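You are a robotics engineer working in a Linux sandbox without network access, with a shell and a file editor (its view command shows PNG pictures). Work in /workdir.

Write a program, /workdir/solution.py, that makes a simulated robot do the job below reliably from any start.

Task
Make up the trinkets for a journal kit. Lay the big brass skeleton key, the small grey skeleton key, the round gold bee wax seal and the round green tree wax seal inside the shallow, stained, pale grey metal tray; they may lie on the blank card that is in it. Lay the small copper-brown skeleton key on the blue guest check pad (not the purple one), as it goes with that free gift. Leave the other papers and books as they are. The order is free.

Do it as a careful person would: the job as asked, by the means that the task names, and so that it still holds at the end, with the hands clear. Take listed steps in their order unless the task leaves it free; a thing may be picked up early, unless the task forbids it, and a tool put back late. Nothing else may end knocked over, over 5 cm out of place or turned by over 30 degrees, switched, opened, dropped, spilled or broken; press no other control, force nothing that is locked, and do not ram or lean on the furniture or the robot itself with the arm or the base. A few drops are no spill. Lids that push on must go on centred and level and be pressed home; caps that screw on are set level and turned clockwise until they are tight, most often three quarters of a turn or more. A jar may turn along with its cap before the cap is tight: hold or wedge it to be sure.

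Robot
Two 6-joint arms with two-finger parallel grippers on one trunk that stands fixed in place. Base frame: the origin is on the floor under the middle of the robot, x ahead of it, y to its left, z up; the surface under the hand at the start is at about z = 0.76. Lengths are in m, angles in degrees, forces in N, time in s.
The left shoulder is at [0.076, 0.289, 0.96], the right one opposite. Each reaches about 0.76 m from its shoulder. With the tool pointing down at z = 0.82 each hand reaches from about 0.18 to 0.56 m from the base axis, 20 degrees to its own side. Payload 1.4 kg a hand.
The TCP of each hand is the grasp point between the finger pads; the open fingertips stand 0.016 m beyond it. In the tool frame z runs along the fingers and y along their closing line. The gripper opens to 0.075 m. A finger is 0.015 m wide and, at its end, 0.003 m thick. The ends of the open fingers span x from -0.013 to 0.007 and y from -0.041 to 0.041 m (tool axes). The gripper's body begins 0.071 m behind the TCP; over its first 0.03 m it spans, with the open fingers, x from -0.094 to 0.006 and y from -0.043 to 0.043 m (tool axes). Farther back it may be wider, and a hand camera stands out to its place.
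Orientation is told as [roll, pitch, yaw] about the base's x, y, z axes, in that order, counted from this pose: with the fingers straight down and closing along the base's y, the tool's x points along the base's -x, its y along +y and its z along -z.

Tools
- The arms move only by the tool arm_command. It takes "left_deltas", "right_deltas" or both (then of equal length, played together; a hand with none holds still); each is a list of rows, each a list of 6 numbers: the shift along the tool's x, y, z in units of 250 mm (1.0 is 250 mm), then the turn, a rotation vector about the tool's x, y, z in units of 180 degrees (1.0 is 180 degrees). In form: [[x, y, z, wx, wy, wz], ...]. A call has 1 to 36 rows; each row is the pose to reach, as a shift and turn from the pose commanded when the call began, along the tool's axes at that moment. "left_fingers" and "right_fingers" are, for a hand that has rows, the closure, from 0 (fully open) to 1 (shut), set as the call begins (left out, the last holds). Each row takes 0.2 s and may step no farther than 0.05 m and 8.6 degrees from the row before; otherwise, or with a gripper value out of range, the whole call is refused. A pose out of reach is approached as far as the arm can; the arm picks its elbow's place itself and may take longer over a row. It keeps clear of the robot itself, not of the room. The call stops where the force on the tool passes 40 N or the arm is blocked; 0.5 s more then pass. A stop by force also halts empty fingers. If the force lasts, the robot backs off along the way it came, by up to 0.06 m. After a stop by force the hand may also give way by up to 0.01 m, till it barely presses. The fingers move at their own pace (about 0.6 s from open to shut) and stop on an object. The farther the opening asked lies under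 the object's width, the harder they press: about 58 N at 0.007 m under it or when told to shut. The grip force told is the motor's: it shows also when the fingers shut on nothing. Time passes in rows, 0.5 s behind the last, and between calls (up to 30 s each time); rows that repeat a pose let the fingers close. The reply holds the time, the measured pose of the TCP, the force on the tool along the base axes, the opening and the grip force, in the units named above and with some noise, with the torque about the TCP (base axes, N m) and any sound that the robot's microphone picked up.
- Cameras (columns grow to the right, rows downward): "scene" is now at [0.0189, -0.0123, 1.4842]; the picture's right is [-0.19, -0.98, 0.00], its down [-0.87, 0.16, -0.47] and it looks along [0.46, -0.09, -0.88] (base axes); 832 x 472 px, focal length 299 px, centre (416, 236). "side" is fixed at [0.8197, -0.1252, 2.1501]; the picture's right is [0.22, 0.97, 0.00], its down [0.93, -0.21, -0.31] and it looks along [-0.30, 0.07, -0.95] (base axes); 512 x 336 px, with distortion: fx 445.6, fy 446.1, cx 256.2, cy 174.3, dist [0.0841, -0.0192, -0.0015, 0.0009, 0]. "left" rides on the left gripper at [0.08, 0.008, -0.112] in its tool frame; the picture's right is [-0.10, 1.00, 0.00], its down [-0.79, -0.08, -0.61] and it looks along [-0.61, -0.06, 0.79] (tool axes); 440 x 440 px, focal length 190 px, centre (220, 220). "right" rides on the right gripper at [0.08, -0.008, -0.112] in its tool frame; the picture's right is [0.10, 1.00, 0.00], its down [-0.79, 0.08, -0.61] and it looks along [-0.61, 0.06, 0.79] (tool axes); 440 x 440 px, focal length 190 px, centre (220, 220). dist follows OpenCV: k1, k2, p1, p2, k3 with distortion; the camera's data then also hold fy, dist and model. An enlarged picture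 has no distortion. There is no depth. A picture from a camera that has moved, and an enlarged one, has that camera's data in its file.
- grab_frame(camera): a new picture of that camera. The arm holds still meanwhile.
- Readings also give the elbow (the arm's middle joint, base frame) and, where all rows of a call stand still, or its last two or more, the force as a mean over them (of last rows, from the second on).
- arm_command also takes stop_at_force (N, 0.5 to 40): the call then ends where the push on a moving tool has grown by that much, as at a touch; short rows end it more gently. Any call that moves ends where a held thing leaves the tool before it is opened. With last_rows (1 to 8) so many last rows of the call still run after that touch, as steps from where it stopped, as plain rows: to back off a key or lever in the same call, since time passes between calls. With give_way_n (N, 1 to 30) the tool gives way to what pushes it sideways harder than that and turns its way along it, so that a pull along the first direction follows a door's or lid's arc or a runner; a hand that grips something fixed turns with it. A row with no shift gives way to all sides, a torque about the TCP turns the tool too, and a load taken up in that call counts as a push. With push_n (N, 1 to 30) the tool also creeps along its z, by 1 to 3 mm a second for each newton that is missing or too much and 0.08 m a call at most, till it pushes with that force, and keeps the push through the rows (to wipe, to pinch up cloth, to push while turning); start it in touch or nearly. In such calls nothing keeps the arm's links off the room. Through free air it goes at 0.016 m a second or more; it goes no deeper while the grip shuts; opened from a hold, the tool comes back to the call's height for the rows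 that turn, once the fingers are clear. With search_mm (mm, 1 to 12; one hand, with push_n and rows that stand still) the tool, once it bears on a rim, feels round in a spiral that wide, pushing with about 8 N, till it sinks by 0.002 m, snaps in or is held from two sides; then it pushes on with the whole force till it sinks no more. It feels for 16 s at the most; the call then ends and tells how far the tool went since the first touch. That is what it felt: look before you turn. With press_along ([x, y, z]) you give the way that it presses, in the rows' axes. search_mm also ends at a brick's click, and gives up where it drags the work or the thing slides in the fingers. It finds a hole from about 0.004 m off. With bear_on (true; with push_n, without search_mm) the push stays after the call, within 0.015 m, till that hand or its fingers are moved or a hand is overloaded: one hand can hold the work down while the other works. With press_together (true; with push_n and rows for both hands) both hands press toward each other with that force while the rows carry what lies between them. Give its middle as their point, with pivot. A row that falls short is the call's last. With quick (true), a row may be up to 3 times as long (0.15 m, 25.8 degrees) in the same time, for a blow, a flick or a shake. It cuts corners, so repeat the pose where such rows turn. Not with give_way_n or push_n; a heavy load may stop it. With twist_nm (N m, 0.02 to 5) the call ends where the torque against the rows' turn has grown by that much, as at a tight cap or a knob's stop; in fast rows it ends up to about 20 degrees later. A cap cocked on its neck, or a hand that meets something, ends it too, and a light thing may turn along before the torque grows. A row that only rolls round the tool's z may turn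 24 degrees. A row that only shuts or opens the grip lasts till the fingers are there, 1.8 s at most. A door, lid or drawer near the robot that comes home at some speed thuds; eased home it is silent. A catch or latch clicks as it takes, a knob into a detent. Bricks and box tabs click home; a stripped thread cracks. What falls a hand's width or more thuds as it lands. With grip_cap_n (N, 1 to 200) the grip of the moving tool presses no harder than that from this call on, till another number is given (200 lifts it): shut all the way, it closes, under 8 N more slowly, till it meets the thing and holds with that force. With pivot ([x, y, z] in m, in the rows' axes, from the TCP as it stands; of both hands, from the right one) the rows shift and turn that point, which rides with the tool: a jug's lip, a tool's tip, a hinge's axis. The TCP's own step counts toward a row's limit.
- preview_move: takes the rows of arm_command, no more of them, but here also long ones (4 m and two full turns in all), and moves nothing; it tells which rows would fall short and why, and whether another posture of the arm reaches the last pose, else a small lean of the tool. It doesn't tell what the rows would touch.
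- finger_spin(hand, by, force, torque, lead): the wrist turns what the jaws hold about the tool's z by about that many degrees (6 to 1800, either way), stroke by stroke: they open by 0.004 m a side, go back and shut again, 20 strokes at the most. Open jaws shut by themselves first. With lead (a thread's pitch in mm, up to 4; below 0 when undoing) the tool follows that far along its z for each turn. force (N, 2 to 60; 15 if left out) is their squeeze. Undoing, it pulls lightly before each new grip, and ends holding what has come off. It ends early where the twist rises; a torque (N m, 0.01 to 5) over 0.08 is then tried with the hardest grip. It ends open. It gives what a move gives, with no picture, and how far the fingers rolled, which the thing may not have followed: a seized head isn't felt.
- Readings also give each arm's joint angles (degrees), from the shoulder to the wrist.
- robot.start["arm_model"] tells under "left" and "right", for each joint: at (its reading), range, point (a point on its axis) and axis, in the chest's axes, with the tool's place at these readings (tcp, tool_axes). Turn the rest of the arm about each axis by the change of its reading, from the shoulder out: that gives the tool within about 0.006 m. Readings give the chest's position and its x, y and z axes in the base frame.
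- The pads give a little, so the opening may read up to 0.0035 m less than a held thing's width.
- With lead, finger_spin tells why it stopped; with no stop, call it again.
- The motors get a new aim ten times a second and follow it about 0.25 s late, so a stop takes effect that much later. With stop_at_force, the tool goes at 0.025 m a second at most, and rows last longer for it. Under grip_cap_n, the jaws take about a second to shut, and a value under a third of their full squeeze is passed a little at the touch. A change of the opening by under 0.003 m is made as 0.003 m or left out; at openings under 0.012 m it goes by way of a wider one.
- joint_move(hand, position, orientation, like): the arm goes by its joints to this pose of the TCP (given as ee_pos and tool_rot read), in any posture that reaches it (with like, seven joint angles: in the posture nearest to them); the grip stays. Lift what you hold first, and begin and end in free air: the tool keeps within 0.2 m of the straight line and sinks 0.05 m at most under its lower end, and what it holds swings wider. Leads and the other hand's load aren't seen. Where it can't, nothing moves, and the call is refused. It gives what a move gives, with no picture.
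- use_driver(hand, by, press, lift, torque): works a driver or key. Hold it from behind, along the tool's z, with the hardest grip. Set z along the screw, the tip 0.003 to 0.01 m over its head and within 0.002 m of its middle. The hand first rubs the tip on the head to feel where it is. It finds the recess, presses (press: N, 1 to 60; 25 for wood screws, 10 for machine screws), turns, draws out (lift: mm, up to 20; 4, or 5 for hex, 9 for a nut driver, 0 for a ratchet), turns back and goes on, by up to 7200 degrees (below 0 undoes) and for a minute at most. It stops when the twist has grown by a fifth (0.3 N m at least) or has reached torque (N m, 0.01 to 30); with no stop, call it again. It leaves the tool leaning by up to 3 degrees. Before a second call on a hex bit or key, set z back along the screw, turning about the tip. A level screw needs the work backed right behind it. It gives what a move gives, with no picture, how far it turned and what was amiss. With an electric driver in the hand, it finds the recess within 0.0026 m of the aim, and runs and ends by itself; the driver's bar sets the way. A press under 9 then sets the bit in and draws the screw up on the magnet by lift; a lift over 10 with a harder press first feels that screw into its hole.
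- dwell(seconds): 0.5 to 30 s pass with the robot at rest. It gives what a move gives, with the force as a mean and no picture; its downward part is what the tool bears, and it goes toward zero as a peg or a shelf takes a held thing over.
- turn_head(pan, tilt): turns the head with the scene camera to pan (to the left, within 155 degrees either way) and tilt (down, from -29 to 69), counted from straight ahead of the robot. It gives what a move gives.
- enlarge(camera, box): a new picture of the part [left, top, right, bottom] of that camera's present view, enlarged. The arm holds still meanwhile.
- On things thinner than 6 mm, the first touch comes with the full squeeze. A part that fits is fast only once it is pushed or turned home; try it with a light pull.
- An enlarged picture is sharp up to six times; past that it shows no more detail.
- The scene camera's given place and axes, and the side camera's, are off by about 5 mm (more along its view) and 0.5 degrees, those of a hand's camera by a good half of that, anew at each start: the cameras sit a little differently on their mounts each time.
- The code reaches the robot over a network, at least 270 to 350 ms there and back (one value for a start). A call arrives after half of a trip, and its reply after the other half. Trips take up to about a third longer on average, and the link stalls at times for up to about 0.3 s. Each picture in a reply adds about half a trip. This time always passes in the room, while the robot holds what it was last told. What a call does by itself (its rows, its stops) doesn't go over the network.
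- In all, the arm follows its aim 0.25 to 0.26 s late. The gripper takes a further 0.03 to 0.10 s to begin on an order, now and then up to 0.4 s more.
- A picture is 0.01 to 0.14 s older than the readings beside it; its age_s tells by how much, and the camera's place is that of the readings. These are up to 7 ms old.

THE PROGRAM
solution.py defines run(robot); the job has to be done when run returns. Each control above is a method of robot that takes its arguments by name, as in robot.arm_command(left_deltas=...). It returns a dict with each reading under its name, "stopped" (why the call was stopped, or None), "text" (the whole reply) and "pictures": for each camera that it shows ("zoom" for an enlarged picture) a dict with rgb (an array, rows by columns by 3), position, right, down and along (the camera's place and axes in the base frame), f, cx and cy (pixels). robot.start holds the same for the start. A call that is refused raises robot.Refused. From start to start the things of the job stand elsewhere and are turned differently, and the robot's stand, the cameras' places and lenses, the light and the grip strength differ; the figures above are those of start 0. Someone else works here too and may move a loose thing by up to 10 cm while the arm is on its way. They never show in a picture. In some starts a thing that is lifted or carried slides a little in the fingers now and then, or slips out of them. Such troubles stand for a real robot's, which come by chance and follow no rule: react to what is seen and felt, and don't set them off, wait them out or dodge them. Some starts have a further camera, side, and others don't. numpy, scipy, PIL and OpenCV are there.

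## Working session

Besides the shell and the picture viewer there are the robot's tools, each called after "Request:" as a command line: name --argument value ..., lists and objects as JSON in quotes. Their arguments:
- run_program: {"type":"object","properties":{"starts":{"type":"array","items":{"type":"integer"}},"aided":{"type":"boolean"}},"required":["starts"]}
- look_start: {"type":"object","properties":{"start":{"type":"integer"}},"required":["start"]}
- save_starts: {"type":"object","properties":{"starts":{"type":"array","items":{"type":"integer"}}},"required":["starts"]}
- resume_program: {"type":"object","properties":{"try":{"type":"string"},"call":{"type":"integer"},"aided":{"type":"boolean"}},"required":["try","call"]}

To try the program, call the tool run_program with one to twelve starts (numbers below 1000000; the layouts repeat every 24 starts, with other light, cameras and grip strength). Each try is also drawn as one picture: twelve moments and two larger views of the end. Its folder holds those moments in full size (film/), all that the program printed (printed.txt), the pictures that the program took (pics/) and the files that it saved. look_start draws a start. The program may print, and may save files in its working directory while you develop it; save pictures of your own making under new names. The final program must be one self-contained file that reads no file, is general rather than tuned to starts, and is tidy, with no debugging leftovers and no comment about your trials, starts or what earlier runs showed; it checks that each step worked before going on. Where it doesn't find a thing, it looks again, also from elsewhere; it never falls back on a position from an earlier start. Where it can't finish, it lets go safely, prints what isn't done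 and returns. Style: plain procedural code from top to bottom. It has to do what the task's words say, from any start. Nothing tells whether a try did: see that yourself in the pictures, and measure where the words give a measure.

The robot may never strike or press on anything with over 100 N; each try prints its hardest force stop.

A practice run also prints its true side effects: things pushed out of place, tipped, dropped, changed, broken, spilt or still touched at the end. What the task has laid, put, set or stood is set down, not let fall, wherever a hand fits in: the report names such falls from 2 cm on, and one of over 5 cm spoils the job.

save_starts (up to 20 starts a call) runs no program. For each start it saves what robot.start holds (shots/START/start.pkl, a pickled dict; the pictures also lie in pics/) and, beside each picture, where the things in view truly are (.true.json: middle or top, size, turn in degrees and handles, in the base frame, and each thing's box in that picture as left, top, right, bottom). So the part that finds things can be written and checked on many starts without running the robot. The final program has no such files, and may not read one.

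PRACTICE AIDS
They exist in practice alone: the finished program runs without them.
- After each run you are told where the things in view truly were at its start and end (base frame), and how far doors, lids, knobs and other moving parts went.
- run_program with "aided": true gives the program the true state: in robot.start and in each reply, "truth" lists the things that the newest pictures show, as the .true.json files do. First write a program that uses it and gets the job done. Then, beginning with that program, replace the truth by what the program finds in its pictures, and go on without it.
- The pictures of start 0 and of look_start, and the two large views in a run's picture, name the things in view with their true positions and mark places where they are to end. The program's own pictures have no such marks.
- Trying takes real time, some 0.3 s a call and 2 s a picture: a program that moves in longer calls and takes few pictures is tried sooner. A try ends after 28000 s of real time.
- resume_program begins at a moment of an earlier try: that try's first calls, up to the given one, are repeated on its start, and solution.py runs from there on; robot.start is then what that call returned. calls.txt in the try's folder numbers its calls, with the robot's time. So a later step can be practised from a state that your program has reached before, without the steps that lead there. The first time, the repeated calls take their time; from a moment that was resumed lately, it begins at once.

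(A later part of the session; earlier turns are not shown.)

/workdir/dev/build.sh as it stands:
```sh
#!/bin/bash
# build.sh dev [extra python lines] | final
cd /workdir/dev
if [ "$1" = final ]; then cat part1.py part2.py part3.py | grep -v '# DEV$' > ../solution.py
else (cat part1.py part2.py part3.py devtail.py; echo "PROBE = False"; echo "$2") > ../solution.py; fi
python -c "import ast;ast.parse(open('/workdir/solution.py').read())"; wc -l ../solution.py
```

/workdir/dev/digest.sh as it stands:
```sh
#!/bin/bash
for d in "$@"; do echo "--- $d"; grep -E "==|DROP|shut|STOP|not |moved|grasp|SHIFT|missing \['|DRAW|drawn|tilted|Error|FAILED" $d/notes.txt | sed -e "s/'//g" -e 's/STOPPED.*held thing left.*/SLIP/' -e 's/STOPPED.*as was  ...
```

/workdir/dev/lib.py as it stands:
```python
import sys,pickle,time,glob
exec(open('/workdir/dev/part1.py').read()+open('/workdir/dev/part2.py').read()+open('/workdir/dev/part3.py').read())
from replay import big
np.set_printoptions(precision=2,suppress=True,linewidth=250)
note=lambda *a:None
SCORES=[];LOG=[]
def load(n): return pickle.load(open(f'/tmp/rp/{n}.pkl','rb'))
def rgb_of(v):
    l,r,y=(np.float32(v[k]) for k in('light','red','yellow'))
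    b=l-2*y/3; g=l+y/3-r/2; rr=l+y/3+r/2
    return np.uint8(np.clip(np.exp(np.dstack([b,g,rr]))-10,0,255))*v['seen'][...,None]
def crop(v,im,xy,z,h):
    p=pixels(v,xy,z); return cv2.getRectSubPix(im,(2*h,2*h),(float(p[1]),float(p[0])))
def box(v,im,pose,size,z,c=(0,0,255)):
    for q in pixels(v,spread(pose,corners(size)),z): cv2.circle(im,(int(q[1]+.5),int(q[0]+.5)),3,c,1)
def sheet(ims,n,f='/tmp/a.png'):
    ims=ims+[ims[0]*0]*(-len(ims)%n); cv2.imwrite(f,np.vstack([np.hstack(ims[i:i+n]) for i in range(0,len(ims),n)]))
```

View /tmp/a.png

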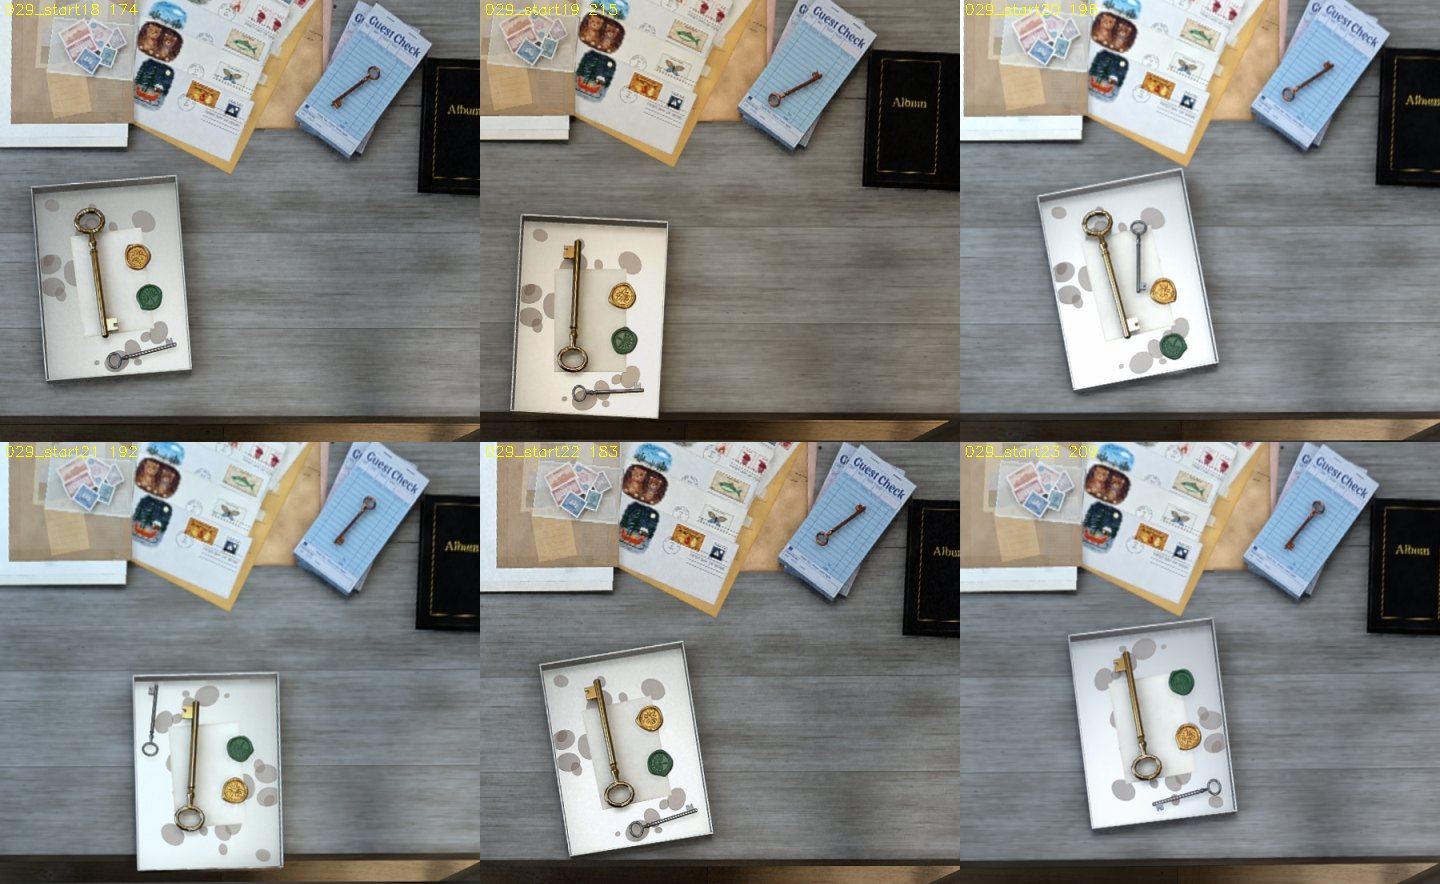

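Request:
run_program --starts '[100003,250011,400020,555557,700018,900016]'

```text
start 100003: the program ran to its end; ended at 306 s after 178 calls; force stops 0; side effects: none; picture: runs/030_start100003/film.png
truly, at the start (base frame, m): brass skeleton key middle [0.441, 0.397, 0.765], turned 143.0 degrees; dyeing tray top [0.332, 0.066, 0.762], turned 177.0 degrees; bee wax seal middle [0.28, 0.272, 0.762], turned -49.0 degrees; tree wax seal middle [0.386, 0.275, 0.762], turned 152.0 degrees; small skeleton key middle [0.362, -0.271, 0.763], turned 23.0 degrees; small skeleton key middle [0.339, -0.17, 0.762], turned 97.0 degrees; guest check pad middle [0.63, -0.197, 0.771], turned -126.0 degrees; dyeing tray middle [0.332, 0.066, 0.767], turned 177.0 degrees; blank dyeing card middle [0.332, 0.066, 0.762], turned -180.0 degrees; sleigh envelope middle [0.604, 0.026, 0.765], turned -113.0 degrees; top check of the blue pad middle [0.625, -0.194, 0.774], turned to -0.0 degrees (shut 0.0, open 170.0); top check of the purple pad middle [0.633, -0.193, 0.767], turned to -0.0 degrees (shut 0.0, open 170.0); guest check pad middle [0.638, -0.195, 0.764], turned -115.0 degrees; black album cover middle [0.576, -0.331, 0.771], turned to -0.0 degrees (shut 0.0, open 178.0); teddy bear envelope middle [0.643, 0.018, 0.765], turned -113.0 degrees; black album middle [0.576, -0.334, 0.766], turned 88.0 degrees
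truly, at the end (base frame, m): brass skeleton key middle [0.335, 0.084, 0.768], turned 173.0 degrees; dyeing tray top [0.332, 0.066, 0.762], turned 177.0 degrees; bee wax seal middle [0.297, 0.032, 0.764], turned -75.0 degrees; tree wax seal middle [0.344, 0.026, 0.764], turned 151.0 degrees; small skeleton key middle [0.393, -0.002, 0.765], turned 3.0 degrees; small skeleton key middle [0.621, -0.183, 0.776], turned -53.0 degrees; guest check pad middle [0.63, -0.197, 0.771], turned -126.0 degrees
truly, parts that move: top check of the blue pad turns from 0 (shut) to 170 (open) degrees: -0 at the start, -0 to -0 on the way, -0 at the end; top check of the purple pad turns from 0 (shut) to 170 (open) degrees: -0 at the start, -0 to -0 on the way, -0 at the end; black album cover turns from 0 (shut) to 178 (open) degrees: -0 at the start, -0 to -0 on the way, -0 at the end; red diamond book cover turns from 0 (shut) to 178 (open) degrees: -0 at the start, -0 to -0 on the way, -0 at the end
Done: both seals and two keys lie in the tray, and the copper key lies on the blue pad.

start 250011: the program ran to its end; ended at 284 s after 163 calls; force stops 0; side effects: none; picture: runs/030_start250011/film.png
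truly, at the start (base frame, m): brass skeleton key middle [0.457, 0.311, 0.765], turned -96.0 degrees; dyeing tray top [0.362, 0.098, 0.762], turned 3.0 degrees; bee wax seal middle [0.325, 0.238, 0.762], turned 120.0 degrees; tree wax seal middle [0.401, 0.442, 0.762], turned -127.0 degrees; small skeleton key middle [0.415, -0.141, 0.763], turned -103.0 degrees; small skeleton key middle [0.267, -0.225, 0.762], turned 37.0 degrees; guest check pad middle [0.63, -0.197, 0.771], turned -126.0 degrees; dyeing tray middle [0.362, 0.098, 0.767], turned 3.0 degrees; blank dyeing card middle [0.362, 0.098, 0.762], turned 6.0 degrees; sleigh envelope middle [0.604, 0.026, 0.765], turned -113.0 degrees; manila tag card middle [0.624, 0.166, 0.767], turned -80.0 degrees; grey receipt card middle [0.624, 0.113, 0.768], turned -92.0 degrees; postage stamp middle [0.656, 0.141, 0.77], turned -125.0 degrees; teddy bear envelope middle [0.643, 0.018, 0.765], turned -113.0 degrees; postage stamp middle [0.661, 0.118, 0.771], turned -111.0 degrees; postage stamp middle [0.671, 0.15, 0.77], turned -63.0 degrees
truly, at the end (base frame, m): brass skeleton key middle [0.377, 0.12, 0.768], turned -177.0 degrees; dyeing tray top [0.362, 0.098, 0.762], turned 3.0 degrees; bee wax seal middle [0.399, 0.067, 0.764], turned 140.0 degrees; tree wax seal middle [0.347, 0.055, 0.764], turned -137.0 degrees; small skeleton key middle [0.274, 0.06, 0.765], turned -83.0 degrees; small skeleton key middle [0.617, -0.184, 0.776], turned -52.0 degrees; guest check pad middle [0.631, -0.196, 0.771], turned -126.0 degrees
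truly, parts that move: top check of the blue pad turns from 0 (shut) to 170 (open) degrees: -0 at the start, -0 to -0 on the way, -0 at the end; black album cover turns from 0 (shut) to 178 (open) degrees: -0 at the start, -0 to -0 on the way, -0 at the end; top check of the purple pad turns from 0 (shut) to 170 (open) degrees: -0 at the start, -0 to -0 on the way, -0 at the end; red diamond book cover turns from 0 (shut) to 178 (open) degrees: -0 at the start, -0 to -0 on the way, -0 at the end
Done: both seals and two keys lie in the tray, and the copper key lies on the blue pad.

start 400020: the program ran to its end; ended at 265 s after 154 calls; force stops 1, the hardest at 40 N; side effects: none; picture: runs/030_start400020/film.png
truly, at the start (base frame, m): brass skeleton key middle [0.423, 0.171, 0.765], turned 162.0 degrees; dyeing tray top [0.319, -0.019, 0.762], turned 92.0 degrees; bee wax seal middle [0.369, 0.28, 0.762], turned -60.0 degrees; tree wax seal middle [0.302, 0.307, 0.762], turned 101.0 degrees; small skeleton key middle [0.315, -0.22, 0.763], turned 99.0 degrees; small skeleton key middle [0.254, -0.212, 0.762], turned 78.0 degrees; guest check pad middle [0.63, -0.247, 0.771], turned -126.0 degrees; dyeing tray middle [0.319, -0.019, 0.767], turned 92.0 degrees; blank dyeing card middle [0.319, -0.019, 0.762], turned 95.0 degrees; manila tag card middle [0.624, 0.116, 0.767], turned -80.0 degrees; grey receipt card middle [0.624, 0.063, 0.768], turned -92.0 degrees; postage stamp middle [0.656, 0.091, 0.77], turned -125.0 degrees; sleigh envelope middle [0.604, -0.024, 0.765], turned -113.0 degrees; postage stamp middle [0.661, 0.068, 0.771], turned -111.0 degrees; postage stamp middle [0.671, 0.1, 0.77], turned -63.0 degrees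; vellum stamp envelope middle [0.673, 0.085, 0.771], turned -97.0 degrees
truly, at the end (base frame, m): brass skeleton key middle [0.337, 0.001, 0.768], turned 92.0 degrees; dyeing tray top [0.319, -0.019, 0.762], turned 92.0 degrees; bee wax seal middle [0.28, 0.04, 0.764], turned -30.0 degrees; tree wax seal middle [0.283, -0.019, 0.764], turned 12.0 degrees; small skeleton key middle [0.292, -0.112, 0.765], turned 10.0 degrees; small skeleton key middle [0.611, -0.235, 0.776], turned -43.0 degrees; guest check pad middle [0.63, -0.247, 0.771], turned -126.0 degrees
truly, parts that move: top check of the blue pad turns from 0 (shut) to 170 (open) degrees: -0 at the start, -0 to -0 on the way, -0 at the end; top check of the purple pad turns from 0 (shut) to 170 (open) degrees: -0 at the start, -0 to -0 on the way, -0 at the end; black album cover turns from 0 (shut) to 178 (open) degrees: -0 at the start, -0 to -0 on the way, -0 at the end; red diamond book cover turns from 0 (shut) to 178 (open) degrees: -0 at the start, -0 to -0 on the way, -0 at the end
Done: both seals and two keys lie in the tray, and the copper key lies on the blue pad.

start 555557: the program ran to its end; ended at 294 s after 170 calls; force stops 0; side effects: none; picture: runs/030_start555557/film.png
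truly, at the start (base frame, m): brass skeleton key middle [0.455, 0.2, 0.765], turned 102.0 degrees; dyeing tray top [0.382, -0.054, 0.762], turned -61.0 degrees; bee wax seal middle [0.277, 0.19, 0.762], turned -33.0 degrees; tree wax seal middle [0.376, 0.214, 0.762], turned 92.0 degrees; small skeleton key middle [0.453, -0.265, 0.763], turned 70.0 degrees; small skeleton key middle [0.308, -0.252, 0.762], turned 39.0 degrees; guest check pad middle [0.63, -0.247, 0.771], turned -126.0 degrees; dyeing tray middle [0.382, -0.054, 0.767], turned -61.0 degrees; blank dyeing card middle [0.382, -0.054, 0.762], turned -58.0 degrees; top check of the blue pad middle [0.625, -0.244, 0.774], turned to -0.0 degrees (shut 0.0, open 170.0); black album cover middle [0.576, -0.381, 0.771], turned to -0.0 degrees (shut 0.0, open 178.0); manila tag card middle [0.624, 0.116, 0.767], turned -80.0 degrees; top check of the purple pad middle [0.633, -0.243, 0.767], turned to -0.0 degrees (shut 0.0, open 170.0); black album middle [0.576, -0.384, 0.766], turned 88.0 degrees; guest check pad middle [0.638, -0.245, 0.764], turned -115.0 degrees; grey receipt card middle [0.624, 0.063, 0.768], turned -92.0 degrees
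truly, at the end (base frame, m): brass skeleton key middle [0.382, -0.04, 0.768], turned 112.0 degrees; dyeing tray top [0.382, -0.054, 0.762], turned -61.0 degrees; bee wax seal middle [0.325, -0.038, 0.764], turned -64.0 degrees; tree wax seal middle [0.298, 0.005, 0.764], turned 40.0 degrees; small skeleton key middle [0.451, -0.119, 0.765], turned 32.0 degrees; small skeleton key middle [0.617, -0.232, 0.776], turned -50.0 degrees; guest check pad middle [0.63, -0.247, 0.771], turned -126.0 degrees
truly, parts that move: top check of the blue pad turns from 0 (shut) to 170 (open) degrees: -0 at the start, -0 to -0 on the way, -0 at the end; black album cover turns from 0 (shut) to 178 (open) degrees: -0 at the start, -0 to -0 on the way, -0 at the end; top check of the purple pad turns from 0 (shut) to 170 (open) degrees: -0 at the start, -0 to -0 on the way, -0 at the end; red diamond book cover turns from 0 (shut) to 178 (open) degrees: -0 at the start, -0 to -0 on the way, -0 at the end
Done: both seals and two keys lie in the tray, and the copper key lies on the blue pad.

start 700018: the program ran to its end; ended at 355 s after 206 calls; force stops 0; side effects: none; picture: runs/030_start700018/film.png
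truly, at the start (base frame, m): brass skeleton key middle [0.481, 0.152, 0.765], turned 90.0 degrees; dyeing tray top [0.305, -0.102, 0.762], turned -85.0 degrees; bee wax seal middle [0.311, 0.055, 0.762], turned 176.0 degrees; tree wax seal middle [0.282, 0.177, 0.762], turned 131.0 degrees; small skeleton key middle [0.414, -0.321, 0.763], turned -77.0 degrees; small skeleton key middle [0.269, -0.266, 0.762], turned -159.0 degrees; guest check pad middle [0.63, -0.297, 0.771], turned -126.0 degrees; dyeing tray middle [0.305, -0.102, 0.767], turned -85.0 degrees; blank dyeing card middle [0.305, -0.102, 0.762], turned -82.0 degrees; red diamond book cover middle [0.704, 0.364, 0.794], turned to -0.0 degrees (shut 0.0, open 178.0); grey-green board middle [0.71, 0.374, 0.796], turned -86.0 degrees; red diamond book middle [0.705, 0.367, 0.778], turned -92.0 degrees; top check of the blue pad middle [0.625, -0.294, 0.774], turned to -0.0 degrees (shut 0.0, open 170.0); top check of the purple pad middle [0.633, -0.293, 0.767], turned to -0.0 degrees (shut 0.0, open 170.0); black album cover middle [0.576, -0.431, 0.771], turned to -0.0 degrees (shut 0.0, open 178.0); mailer box middle [0.645, 0.7, 0.782], turned -90.0 degrees
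truly, at the end (base frame, m): brass skeleton key middle [0.311, -0.09, 0.768], turned 93.0 degrees; dyeing tray top [0.305, -0.102, 0.762], turned -85.0 degrees; bee wax seal middle [0.263, -0.065, 0.764], turned 165.0 degrees; tree wax seal middle [0.265, -0.114, 0.764], turned 74.0 degrees; small skeleton key middle [0.375, -0.162, 0.765], turned -87.0 degrees; small skeleton key middle [0.615, -0.286, 0.776], turned 122.0 degrees; guest check pad middle [0.63, -0.297, 0.771], turned -126.0 degrees
truly, parts that move: red diamond book cover turns from 0 (shut) to 178 (open) degrees: -0 at the start, -0 to -0 on the way, -0 at the end; top check of the blue pad turns from 0 (shut) to 170 (open) degrees: -0 at the start, -0 to -0 on the way, -0 at the end; top check of the purple pad turns from 0 (shut) to 170 (open) degrees: -0 at the start, -0 to -0 on the way, -0 at the end; black album cover turns from 0 (shut) to 178 (open) degrees: -0 at the start, -0 to -0 on the way, -0 at the end
Done: both seals and two keys lie in the tray, and the copper key lies on the blue pad.

start 900016: the program ran to its end; ended at 304 s after 173 calls; force stops 0; side effects: none; picture: runs/030_start900016/film.png
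truly, at the start (base frame, m): brass skeleton key middle [0.451, 0.343, 0.765], turned 90.0 degrees; dyeing tray top [0.312, -0.086, 0.762], turned -174.0 degrees; bee wax seal middle [0.324, 0.303, 0.762], turned -29.0 degrees; tree wax seal middle [0.33, 0.22, 0.762], turned 1.0 degrees; small skeleton key middle [0.455, -0.235, 0.763], turned -32.0 degrees; small skeleton key middle [0.302, -0.246, 0.762], turned 49.0 degrees; guest check pad middle [0.63, -0.247, 0.771], turned -126.0 degrees; dyeing tray middle [0.312, -0.086, 0.767], turned -174.0 degrees; blank dyeing card middle [0.312, -0.086, 0.762], turned -171.0 degrees; manila tag card middle [0.624, 0.116, 0.767], turned -80.0 degrees; grey receipt card middle [0.624, 0.063, 0.768], turned -92.0 degrees; postage stamp middle [0.656, 0.091, 0.77], turned -125.0 degrees; sleigh envelope middle [0.604, -0.024, 0.765], turned -113.0 degrees; postage stamp middle [0.661, 0.068, 0.771], turned -111.0 degrees; postage stamp middle [0.671, 0.1, 0.77], turned -63.0 degrees; vellum stamp envelope middle [0.673, 0.085, 0.771], turned -97.0 degrees
truly, at the end (base frame, m): brass skeleton key middle [0.318, -0.065, 0.768], turned 10.0 degrees; dyeing tray top [0.312, -0.086, 0.762], turned -174.0 degrees; bee wax seal middle [0.341, -0.117, 0.764], turned -18.0 degrees; tree wax seal middle [0.284, -0.126, 0.764], turned 20.0 degrees; small skeleton key middle [0.365, -0.149, 0.765], turned 6.0 degrees; small skeleton key middle [0.607, -0.232, 0.776], turned 119.0 degrees; guest check pad middle [0.63, -0.247, 0.771], turned -126.0 degrees
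truly, parts that move: top check of the blue pad turns from 0 (shut) to 170 (open) degrees: -0 at the start, -0 to -0 on the way, -0 at the end; red diamond book cover turns from 0 (shut) to 178 (open) degrees: -0 at the start, -0 to -0 on the way, -0 at the end; top check of the purple pad turns from 0 (shut) to 170 (open) degrees: -0 at the start, -0 to -0 on the way, -0 at the end; black album cover turns from 0 (shut) to 178 (open) degrees: -0 at the start, -0 to -0 on the way, -0 at the end
Done: both seals and two keys lie in the tray, and the copper key lies on the blue pad.
```

```bash
cd /workdir/dev; python maps.py all 029_start19 029_start21 029_start23; cp /tmp/a.png /tmp/b.png; for s in 19 21 23; do echo "--- $s"; awk '{printf "%s ", substr($4,1,1)} END{print ""}' ../runs/029_start$s/calls.txt | tr -d ' '; done
```

```text
--- 19
aeaaeatgeeapaagagaaaaaaaaaatgeeapaagagaaaapagaaaaaaaaaaaatgeeapaagagaaaapagaaaaaaaaaatgeeapaagagaaaapagaaaaaaaaaaaatgeeapaagagaaaaapagaaaaaaaaaaaaaatgeeapaagagaaaaapagaaaaaaaaaaaaaatgee
--- 21
aeaaeatgeeapaagagaaaaapagaaaaaaaaaatgeeapaagagaaaapagaaaaaaaaatgeeapaagagagaaapagaaaaaaaaaatgeeapaagagaaaapagaaaaaaaaatgeeapaagaatgeeapaagagaaaapagaaaaaaaaaaaatgee
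--- 23
aeaaeatgeeapaagagaaaapagaaaaaaaaatgeeapaagagaaaapagaaaaaaaatgeeapaagagagaaaapaaaaaatgeeapaagagaaaapagaaaaaaaaaatgeeapaagagagaaaapagaaaaaaaatgeeapaagagaaaapagaaaaaaaaaaaaaaaaaaatgee
```

View /tmp/b.png

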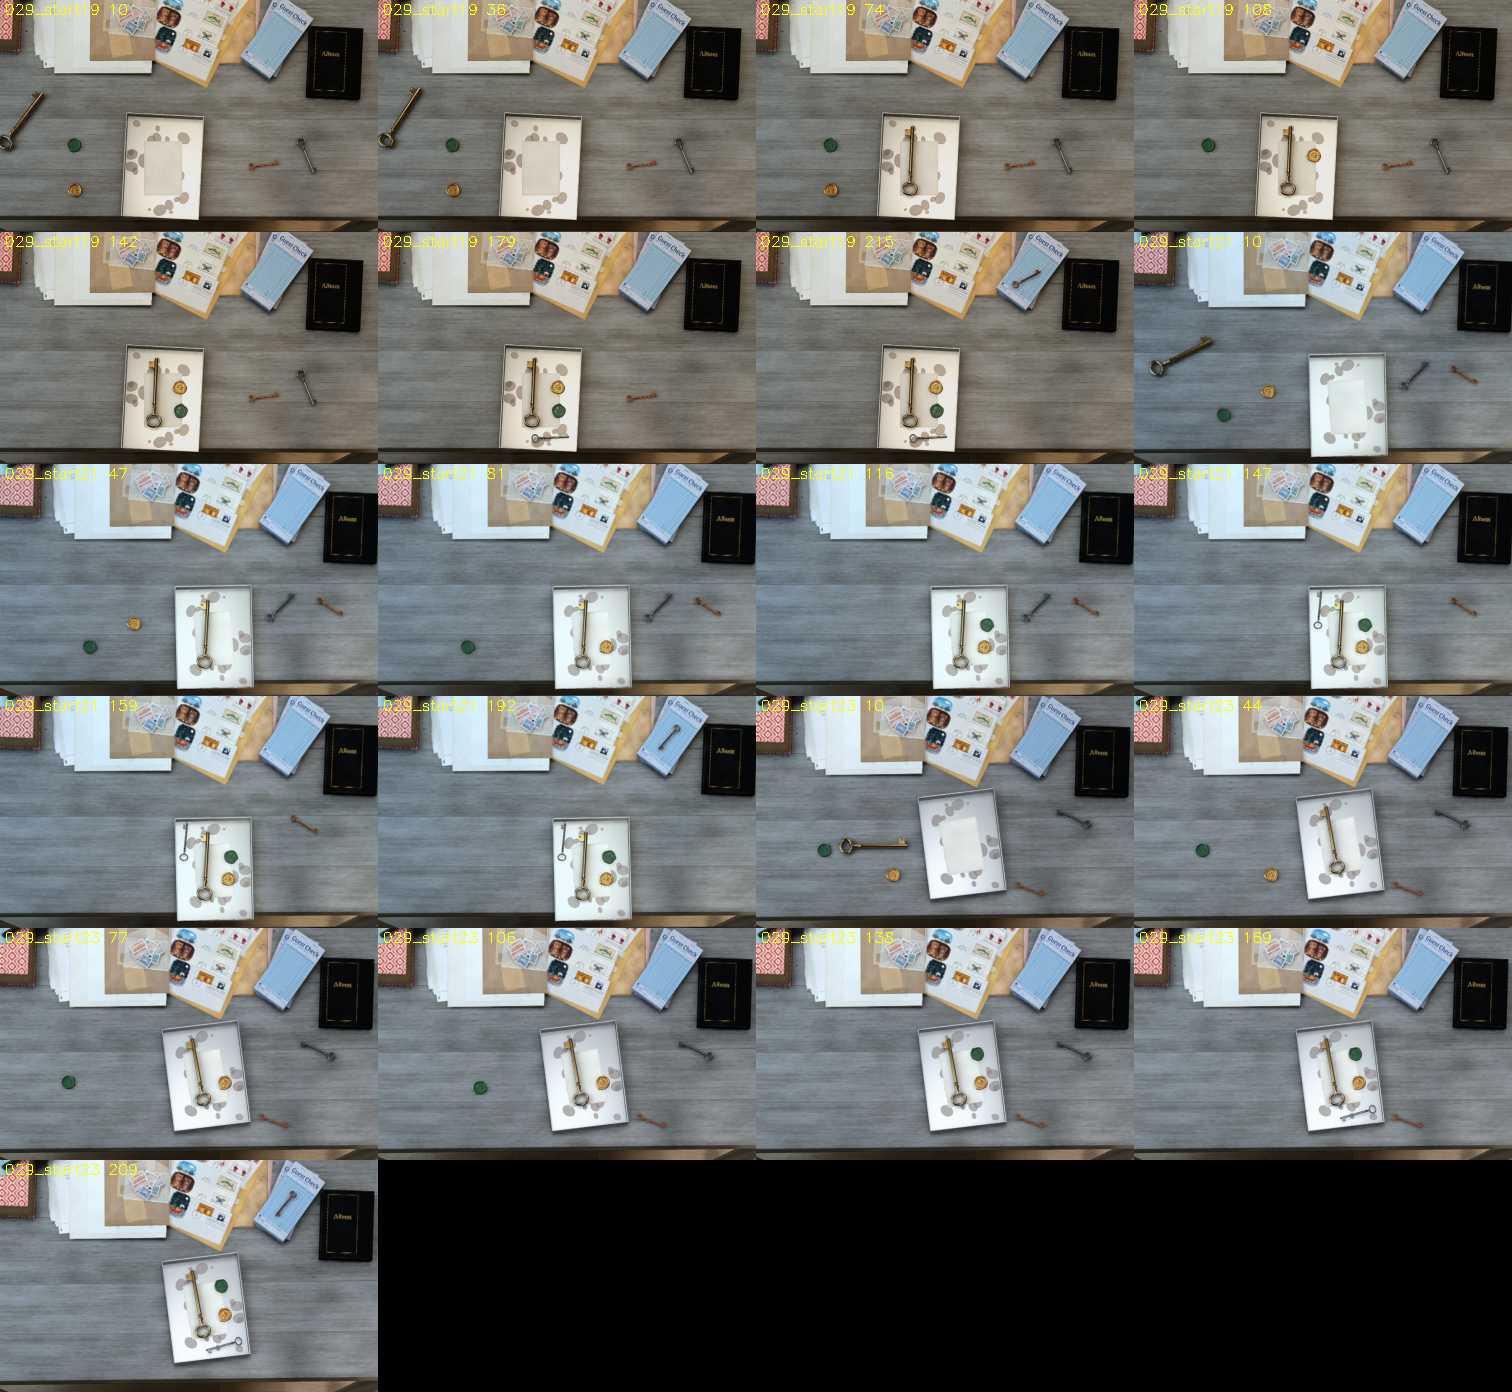

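```bash
cd /workdir/dev; python maps.py last 030_start100003 030_start250011 030_start400020 030_start555557 030_start700018 030_start900016; for r in ../runs/030_*; do echo "--- $r"; awk '{printf "%s ", substr($4,1,1)} END{print ""}' $r/calls.txt | tr -d ' ' | sed 's/tgee/ | /g'; done; grep -vE "^[0-9]+ [0-9.]+ s [a-z_]+$" ../runs/030_start400020/calls.txt; awk '{d=$2-p;p=$2; printf "%s%s:%.1f ", $1, substr($4,1,1), d}' ../runs/030_start400020/calls.txt; ls ../runs/030_start400020
```

```text
--- ../runs/030_start100003
aeaaea | apaagagagaaaaapagaaaaaaaaaaa | apaagaa | apaagagaaaaapagaaaaaaaaaaa | apaagagaaaaapagaaaaaaaaaaaa | apaagagaaaaapagaaaaaaaaaaa | apaagagaaaaapagaaaaaaaaaaaaaaa | 
--- ../runs/030_start250011
aeaaea | apaagagaaaaapagaaaaaaaaaa | apaagagaaaapagaaaaaaaaaaa | apaagagaaaapagaaaaaaaaaaa | apaagagaaaaapagaaaaaaaaaaaaa | apaagagagaaaapagaaaaaaaaaaaaaa | 
--- ../runs/030_start400020
aeaaea | apaagagagaaaaaapagaaaaaaaaa | apaagagaaaapagaaaaaaaaa | apaagagaaaapagaaaaaaaa | apaagagaaaapagaaaaaaaa | apaagagagaaaapagaaaaaaaaaaaaaa | 
--- ../runs/030_start555557
aeaaea | apaagagaaaaapagaaaaaaaaa | apaagagaaaaapagaaaaaaaaaaaa | apaagaa | apaagagaaaaapagaaaaaaaaa | apaagagagaaaapagaaaaaaaaa | apaagagaaaapagaaaaaaaaaaaaaaa | 
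--- ../runs/030_start700018
aeaaea | apaagagagaaaaaaaaa | apaagagaaaaaaaaa | apaagagaaaaapagaaaaaaaaaa | apaagagaaaaapagaaaaaaaaaaa | apaagagaaaaapagaaaaaaaaaaa | apaagagaaaaapagaaaaaaaaaaaa | apaagagaaaaapagaaaaaaaaaaaaaaa | 
--- ../runs/030_start900016
aeaaea | apaagagagaaaaapagaaaaaaaaaaaa | apaagagagaaaaapagaaaaaaaaaaaa | apaagagaaaaapagaaaaaaaaa | apaagaa | apaagagaaaapagaaaaaaaaa | apaagagaaaapagaaaaaaaaaaaaa | 
1a:1.6 2e:0.3 3a:3.2 4a:2.3 5e:0.3 6a:3.4 7t:1.5 8g:0.3 9e:0.5 10e:0.6 11a:11.7 12p:0.6 13a:3.0 14a:1.8 15g:0.3 16a:2.0 17g:0.3 18a:1.9 19g:0.4 20a:2.6 21a:1.3 22a:1.2 23a:1.3 24a:1.6 25a:1.5 26p:1.3 27a:2.9 28g:0.3 29a:2.1 30a:2.3 31a:1.2 32a:1.3 33a:1.2 34a:1.3 35a:1.8 36a:3.4 37a:2.9 38t:1.3 39g:0.4 40e:0.5 41e:0.5 42a:5.5 43p:0.6 44a:4.0 45a:1.3 46g:0.3 47a:2.1 48g:0.3 49a:2.8 50a:1.7 51a:1.7 52a:1.2 53p:3.0 54a:3.3 55g:0.3 56a:1.9 57a:2.3 58a:1.2 59a:1.3 60a:1.2 61a:1.3 62a:1.8 63a:2.6 64a:2.9 65t:1.3 66g:0.4 67e:0.5 68e:0.5 69a:5.4 70p:0.7 71a:4.0 72a:1.2 73g:0.4 74a:2.0 75g:0.3 76a:2.9 77a:1.8 78a:1.6 79a:1.3 80p:2.3 81a:3.9 82g:0.3 83a:1.9 84a:2.2 85a:1.2 86a:1.3 87a:1.2 88a:1.9 89a:3.5 90a:2.8 91t:1.3 92g:0.4 93e:0.5 94e:0.5 95a:5.5 96p:0.6 97a:4.4 98a:1.3 99g:0.3 100a:2.8 101g:0.3 102a:2.6 103a:1.3 104a:1.6 105a:1.3 106p:1.2 107a:3.7 108g:0.3 109a:2.2 110a:2.3 111a:1.2 112a:1.3 113a:1.2 114a:1.9 115a:2.2 116a:2.9 117t:1.3 118g:0.3 119e:0.6 120e:0.5 121a:5.3 122p:0.5 123a:3.8 124a:1.7 125g:0.4 126a:1.8 127g:0.4 128a:1.8 129g:0.3 130a:2.5 131a:1.2 132a:1.7 133a:1.2 134p:0.8 135a:4.9 136g:0.4 137a:2.2 138a:1.7 139a:1.2 140a:1.3 141a:1.2 142a:1.3 143a:1.2 144a:1.3 145a:1.2 146a:1.2 147a:1.7 148a:2.1 149a:3.7 150a:2.8 151t:1.4 152g:0.3 153e:0.6 154e:0.5 calls.txt
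film
film.png
pics
printed.txt
solution.py
```

View /tmp/a.png

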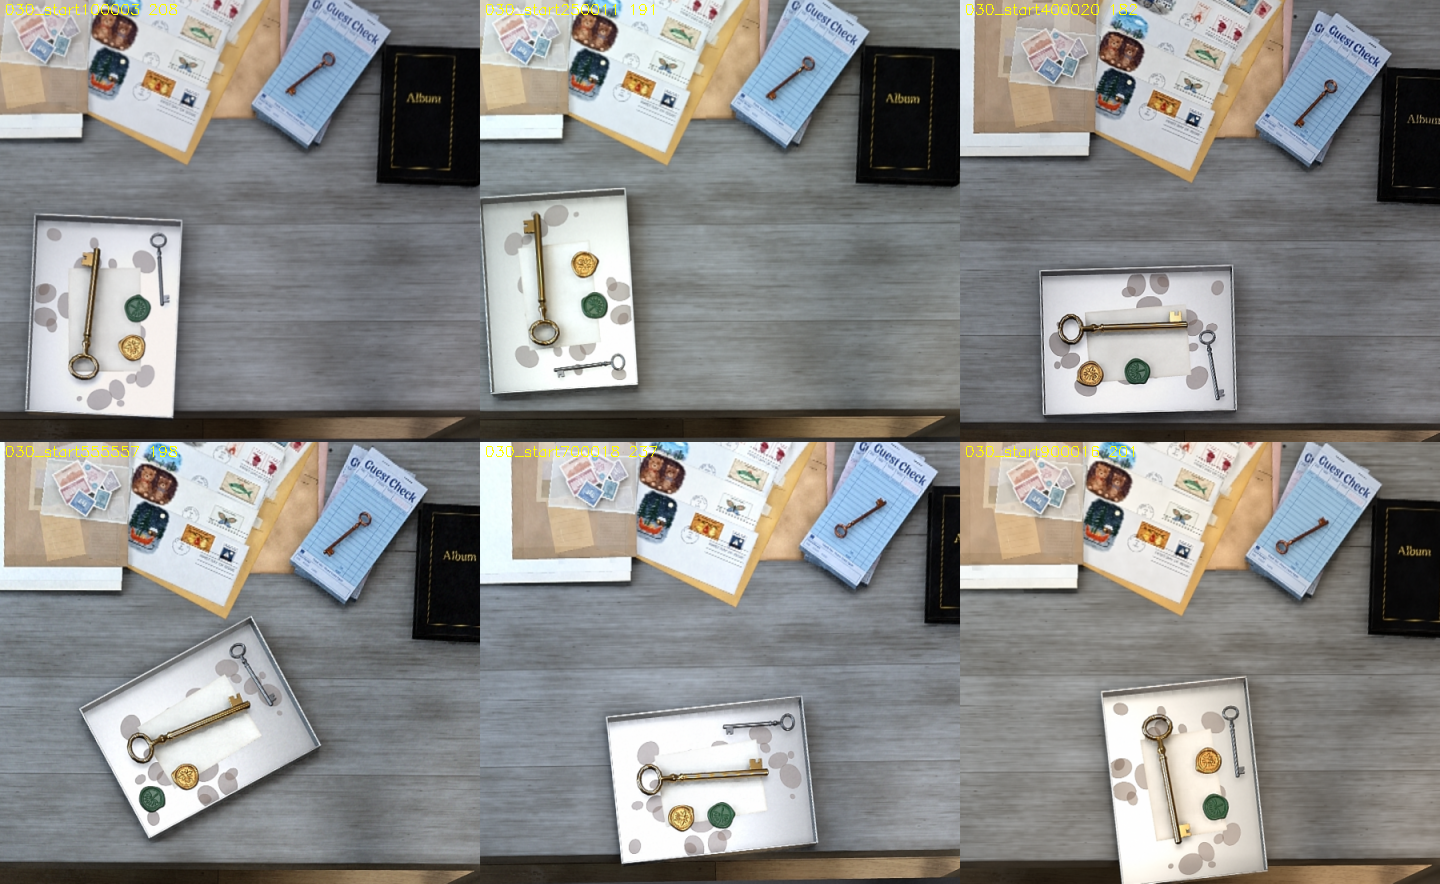

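```bash
cd /workdir/dev; ./build.sh dev
```

```text
1114 ../solution.py
```

Request:
run_program --starts '[400020]' --aided true

```text
start 400020: the program ran to its end; ended at 260 s after 150 calls; force stops 1, the hardest at 40 N; side effects: none; picture: runs/031_start400020/film.png
truly, at the start (base frame, m): brass skeleton key middle [0.423, 0.171, 0.765], turned 162.0 degrees; dyeing tray top [0.319, -0.019, 0.762], turned 92.0 degrees; bee wax seal middle [0.369, 0.28, 0.762], turned -60.0 degrees; tree wax seal middle [0.302, 0.307, 0.762], turned 101.0 degrees; small skeleton key middle [0.315, -0.22, 0.763], turned 99.0 degrees; small skeleton key middle [0.254, -0.212, 0.762], turned 78.0 degrees; guest check pad middle [0.63, -0.247, 0.771], turned -126.0 degrees; dyeing tray middle [0.319, -0.019, 0.767], turned 92.0 degrees; blank dyeing card middle [0.319, -0.019, 0.762], turned 95.0 degrees; manila tag card middle [0.624, 0.116, 0.767], turned -80.0 degrees; grey receipt card middle [0.624, 0.063, 0.768], turned -92.0 degrees; postage stamp middle [0.656, 0.091, 0.77], turned -125.0 degrees; sleigh envelope middle [0.604, -0.024, 0.765], turned -113.0 degrees; postage stamp middle [0.661, 0.068, 0.771], turned -111.0 degrees; postage stamp middle [0.671, 0.1, 0.77], turned -63.0 degrees; vellum stamp envelope middle [0.673, 0.085, 0.771], turned -97.0 degrees
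truly, at the end (base frame, m): brass skeleton key middle [0.337, 0.0, 0.768], turned 92.0 degrees; dyeing tray top [0.319, -0.019, 0.762], turned 92.0 degrees; bee wax seal middle [0.274, 0.035, 0.764], turned -19.0 degrees; tree wax seal middle [0.283, -0.021, 0.764], turned 12.0 degrees; small skeleton key middle [0.309, -0.112, 0.765], turned 0.0 degrees; small skeleton key middle [0.608, -0.234, 0.776], turned -44.0 degrees; guest check pad middle [0.63, -0.247, 0.771], turned -126.0 degrees
truly, parts that move: top check of the blue pad turns from 0 (shut) to 170 (open) degrees: -0 at the start, -0 to -0 on the way, -0 at the end; top check of the purple pad turns from 0 (shut) to 170 (open) degrees: -0 at the start, -0 to -0 on the way, -0 at the end; black album cover turns from 0 (shut) to 178 (open) degrees: -0 at the start, -0 to -0 on the way, -0 at the end; red diamond book cover turns from 0 (shut) to 178 (open) degrees: -0 at the start, -0 to -0 on the way, -0 at the end
Done: both seals and two keys lie in the tray, and the copper key lies on the blue pad.
calls 151 cpu 49 attempts 5
```

```bash
cd /workdir/dev; cp final_v2.py ../solution.py; r=$(ls -d ../runs/031*); ./digest.sh $r; grep -n -B6 -A6 STOPPED $r/notes.txt | cut -c1-220
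```

```text
--- ../runs/031_start400020

[11] == brass key 0 [415.5 166. 162.1]| grasp 180,-0.003,0 r0.024| shut 0.0074|
[41] == bee seal 0 [359.7 273.7 0. ]| grasp 0,0,0 r0.044| shut 0.0312|
[68] == tree seal 0 [293.8 300.6 0. ]| grasp 0,0,0 r0.075| shut 0.0304|
[94] == grey key 0 [ 305.4 -222.2 99.1]| grasp 0,-0.002,0 r0.033| shut 0.0035|
[121] == copper key 0 [ 246.3 -214.7 78.6]| grasp 0,-0.001,0 r0.015| shut 0.0023| fs| STOPPED stopped in row 3 (right hand): the force on the tool passed its limit at 40 N (the r|
74-[129]   down lost 3.4 at [0.2 0.3 0.4] F [-2.1 -2.1  7.9]
75-[130]   shut 0.0023 51.8
76-[132]   lifted 0.0023 [ 245.3 -215.8  796.2]
77-[133]  spot [17.  -0.5] 175 roll 16 swing -120
78-[135]   look 0 (70, 91, 0.0) [-0.8  7.4 -0.4] [-18.1   2.3  -8.9]
79-[135]   off [-14.6  28.7  -5. ] 3.7 0.0023
80:[137]   STOPPED stopped in row 3 (right hand): the force on the tool changed by as much as was asked; the commanded pose now lies on the row's line, as far along as the tool got
81-[137]   down lost 24.5 at [ 4.7  1.  21.5] F [-11.6  -0.9  -0.8]
82-[138]   down lost -1.9 at [ 4.3 -0.5 15.5] F [-9.3  0.6 -0.2]
83-[139]   down lost -4.2 at [ 2.4 -1.   7.3] F [4.9 0.6 0.8]
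84-[140]   down lost 0.9 at [ 2.5 -1.2  4.2] F [ 8.7 -1.   2.3]
85-[141]   down lost 3.2 at [ 2.4 -1.   3.4] F [ 9.7 -0.8  1.8]
86-[143]   ease 6.4 [1.3 0.4 9.5]
87-[145]   aim reset 4.135718695016772
88:[145]   STOPPED stopped in row 3 (right hand): the force on the tool passed its limit at 40 N (the readings are from after the stop); the commanded pose is now the measured one
89-[151] survey missing [] done ['bras', 'bee ', 'tree', 'grey', 'copp']
90-[151] low scores [(99, 'grey key', 0.7)]
```

```bash
cd /workdir/dev; python - <<'E'
import pickle,numpy as np
L=pickle.load(open('/workdir/runs/031_start400020/log.pkl','rb'))
for i in range(130,148):
    n,k,r=L[i]
    if n=='arm_command': print(i,len(k['right_deltas']),np.round(np.array(k['right_deltas'][-1])*[250,250,250,180,180,180],1),r['right_ee_pos'],r['right_tool_rot'],r['right_force'],r['right_joint angles'],r['right_finger_gap'])
print(L[144][2]['text'][:600])
E
grep -E "look|cal" ../runs/031_start400020/notes.txt | tail -12
```

```text
130 4 [ -2.7  -3.1 -35.4   0.    0.   -0. ] [0.2457, -0.196, 0.805] [-4.5, -3.9, 79.3] [-0.2, 0.2, -2.7] [37.8, 4.0, 0.0, 144.1, 26.0, 90.8, -41.4] 0.0023
131 2 [-4.3 -3.4 -7.6  0.5 -0.6 -0. ] [0.2498, -0.1932, 0.8134] [-5.0, -4.5, 79.3] [0.6, 0.2, -3.1] [37.7, 2.6, 0.0, 143.0, 27.7, 90.8, -41.5] 0.0023
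133 20 [ -38.7 -352.7   37.8   -9.9  -17.2  119.7] [0.6043, -0.2159, 0.8153] [23.4, -1.9, -41.0] [-12.5, 1.0, 0.3] [0.9, 64.4, 0.0, 47.1, 51.0, 74.0, 44.0] 0.0023
135 5 [-30.  -11.5  -1.6   1.9  -3.   -1. ] [0.6248, -0.2433, 0.8217] [22.7, -5.8, -41.9] [-14.5, 0.8, 0.0] [-1.1, 69.0, 0.0, 36.2, 55.5, 76.6, 42.0] 0.0023
136 7 [  5.8 -14.   22.5   0.    0.    0. ] [0.6239, -0.2435, 0.8197] [22.5, -5.5, -41.9] [-11.6, -0.9, -0.8] [-1.1, 69.1, 0.0, 36.4, 55.4, 76.6, 42.0] 0.0023
137 2 [ 0.4 -1.5  3.7  0.  -0.  -0. ] [0.6235, -0.2449, 0.8138] [22.0, -5.3, -42.0] [-9.3, 0.6, -0.2] [-1.2, 70.0, 0.0, 35.7, 55.7, 76.9, 42.0] 0.0023
138 2 [ 0.4 -1.5  3.7 -0.   0.   0. ] [0.6217, -0.2453, 0.8056] [21.5, -4.8, -42.0] [4.9, 0.6, 0.8] [-1.2, 70.8, 0.0, 36.0, 55.4, 76.9, 42.0] 0.0023
139 2 [ 0.4 -1.5  3.7  0.   0.   0. ] [0.6218, -0.2455, 0.8025] [21.5, -4.8, -42.0] [8.7, -1.0, 2.3] [-1.2, 71.0, 0.0, 36.3, 54.9, 76.9, 42.0] 0.0023
140 2 [ 0.4 -1.5  3.7  0.   0.   0. ] [0.6217, -0.2453, 0.8017] [21.6, -4.8, -42.0] [9.7, -0.8, 1.8] [-1.2, 70.9, 0.0, 36.5, 54.7, 76.8, 41.9] 0.0023
141 2 [-0.6  2.6 -6.5  0.   0.  -0. ] [0.6213, -0.2451, 0.8043] [21.7, -4.9, -42.0] [-6.9, 0.4, -0.2] [-1.2, 70.3, 0.0, 37.1, 54.5, 76.8, 42.0] 0.0023
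142 2 [-0.8  1.6 -3.6  0.1  0.1  0. ] [0.623, -0.245, 0.8112] [22.0, -5.3, -42.0] [-7.0, 0.5, -0.4] [-1.2, 70.0, 0.0, 36.4, 55.1, 76.8, 42.0] 0.0023
143 1 [0. 0. 0. 0. 0. 0.] [0.6246, -0.2448, 0.8151] [22.1, -5.6, -42.0] [-14.6, 0.2, 0.1] [-1.1, 70.1, 0.0, 35.2, 55.9, 77.0, 42.0] 0.0175
144 3 [ -2.    8.1 -20.5   0.    0.    0. ] [0.6053, -0.2448, 0.8086] [18.9, -1.9, -41.9] [6.8, -0.7, -3.7] [-1.2, 70.2, 0.0, 36.1, 59.8, 77.0, 42.0] 0.0175
145 14 [ 155.1 -165.8 -195.8   13.9    2.   -42.5] [0.3446, -0.3015, 0.9404] [0.9, -10.3, -0.1] [3.8, -0.1, 2.2] [-0.8, 3.4, 0.0, 109.2, 57.2, 89.0, -0.7] 0.0749
146 10 [ 177.4 -249.8  -91.4    1.6    2.6   59.6] [0.153, -0.5535, 0.9927] [6.1, -3.3, -59.4] [-0.2, 7.1, -3.1] [-71.9, 7.2, 0.0, 93.8, 77.2, 83.3, -12.6] 0.0749
time_s: 250.4
left_ee_pos: [0.1496, 0.556, 1.0047]
left_tool_rot: [0.9, -0.7, 62.1]
left_force: [-0.3, -1.0, -0.6]
left_ft_torque: [-0.01, 0.01, 0.05]
left_finger_gap: 0.0749
left_finger_force: 0.0
left_joint angles: [-69.1, 8.8, 0.0, 89.3, 81.1, 90.8, -6.9]
left_elbow: [0.0819, 0.357, 1.2211]
right_ee_pos: [0.6053, -0.2448, 0.8086]
right_tool_rot: [18.9, -1.9, -41.9]
right_force: [6.8, -0.7, -3.7]
right_ft_torque: [-0.02, 0.07, 0.01]
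right_finger_gap: 0.0175
right_finger_force: 0.2
right_joint angles: [-1.2, 70.2, 0.0, 36.1, 59.8, 77.0, 42.0]
right_elbow: [0.328, -0.3049, 1.05]
right joints a
[46]   look 0 (239, 251, 0.0) [-0.4 -1.6 -1.3] [-7.7 -5.1  0.3]
[48]   look 0 (163, 172, 0.0) [-0.4 -1.7 -1.2] [-7.5 -4.6  0.4]
[55]   look 0 (28, 28, 0.0) [-0.5 -1.1 -1.1] [-8.5 -3.5 -0.2]
[73]   look 0 (201, 210, 0.0) [-0.4 -1.8 -1.3] [-6.9 -4.9 -0.1]
[75]   look 0 (159, 166, 0.0) [-0.3 -1.8 -1.5] [-6.8 -6.   0.3]
[82]   look 0 (33, 33, 0.0) [-0.9 -1.1 -1.6] [-8.2 -5.  -4.1]
[99]   look 0 (145, 151, 0.0) [-2.7  6.4  0.3] [ -6.7 -15.6  -1.1]
[101]   look 0 (121, 122, 0.0) [-3.   6.5  0.2] [ -7.1 -17.1  -3.6]
[108]   look 0 (88, 95, 0.0) [-4.   6.1 -0.2] [ -4.4 -21.2  -1.7]
[126]   look 0 (118, 119, 0.0) [-3.9  6.   0.1] [ -4.5 -21.3  -2.4]
[128]   look 0 (102, 103, 0.0) [-3.8  6.   0.2] [ -4.2 -21.1  -1.2]
[135]   look 0 (70, 91, 0.0) [-0.8  7.4 -0.4] [-18.1   2.3  -8.9]
```

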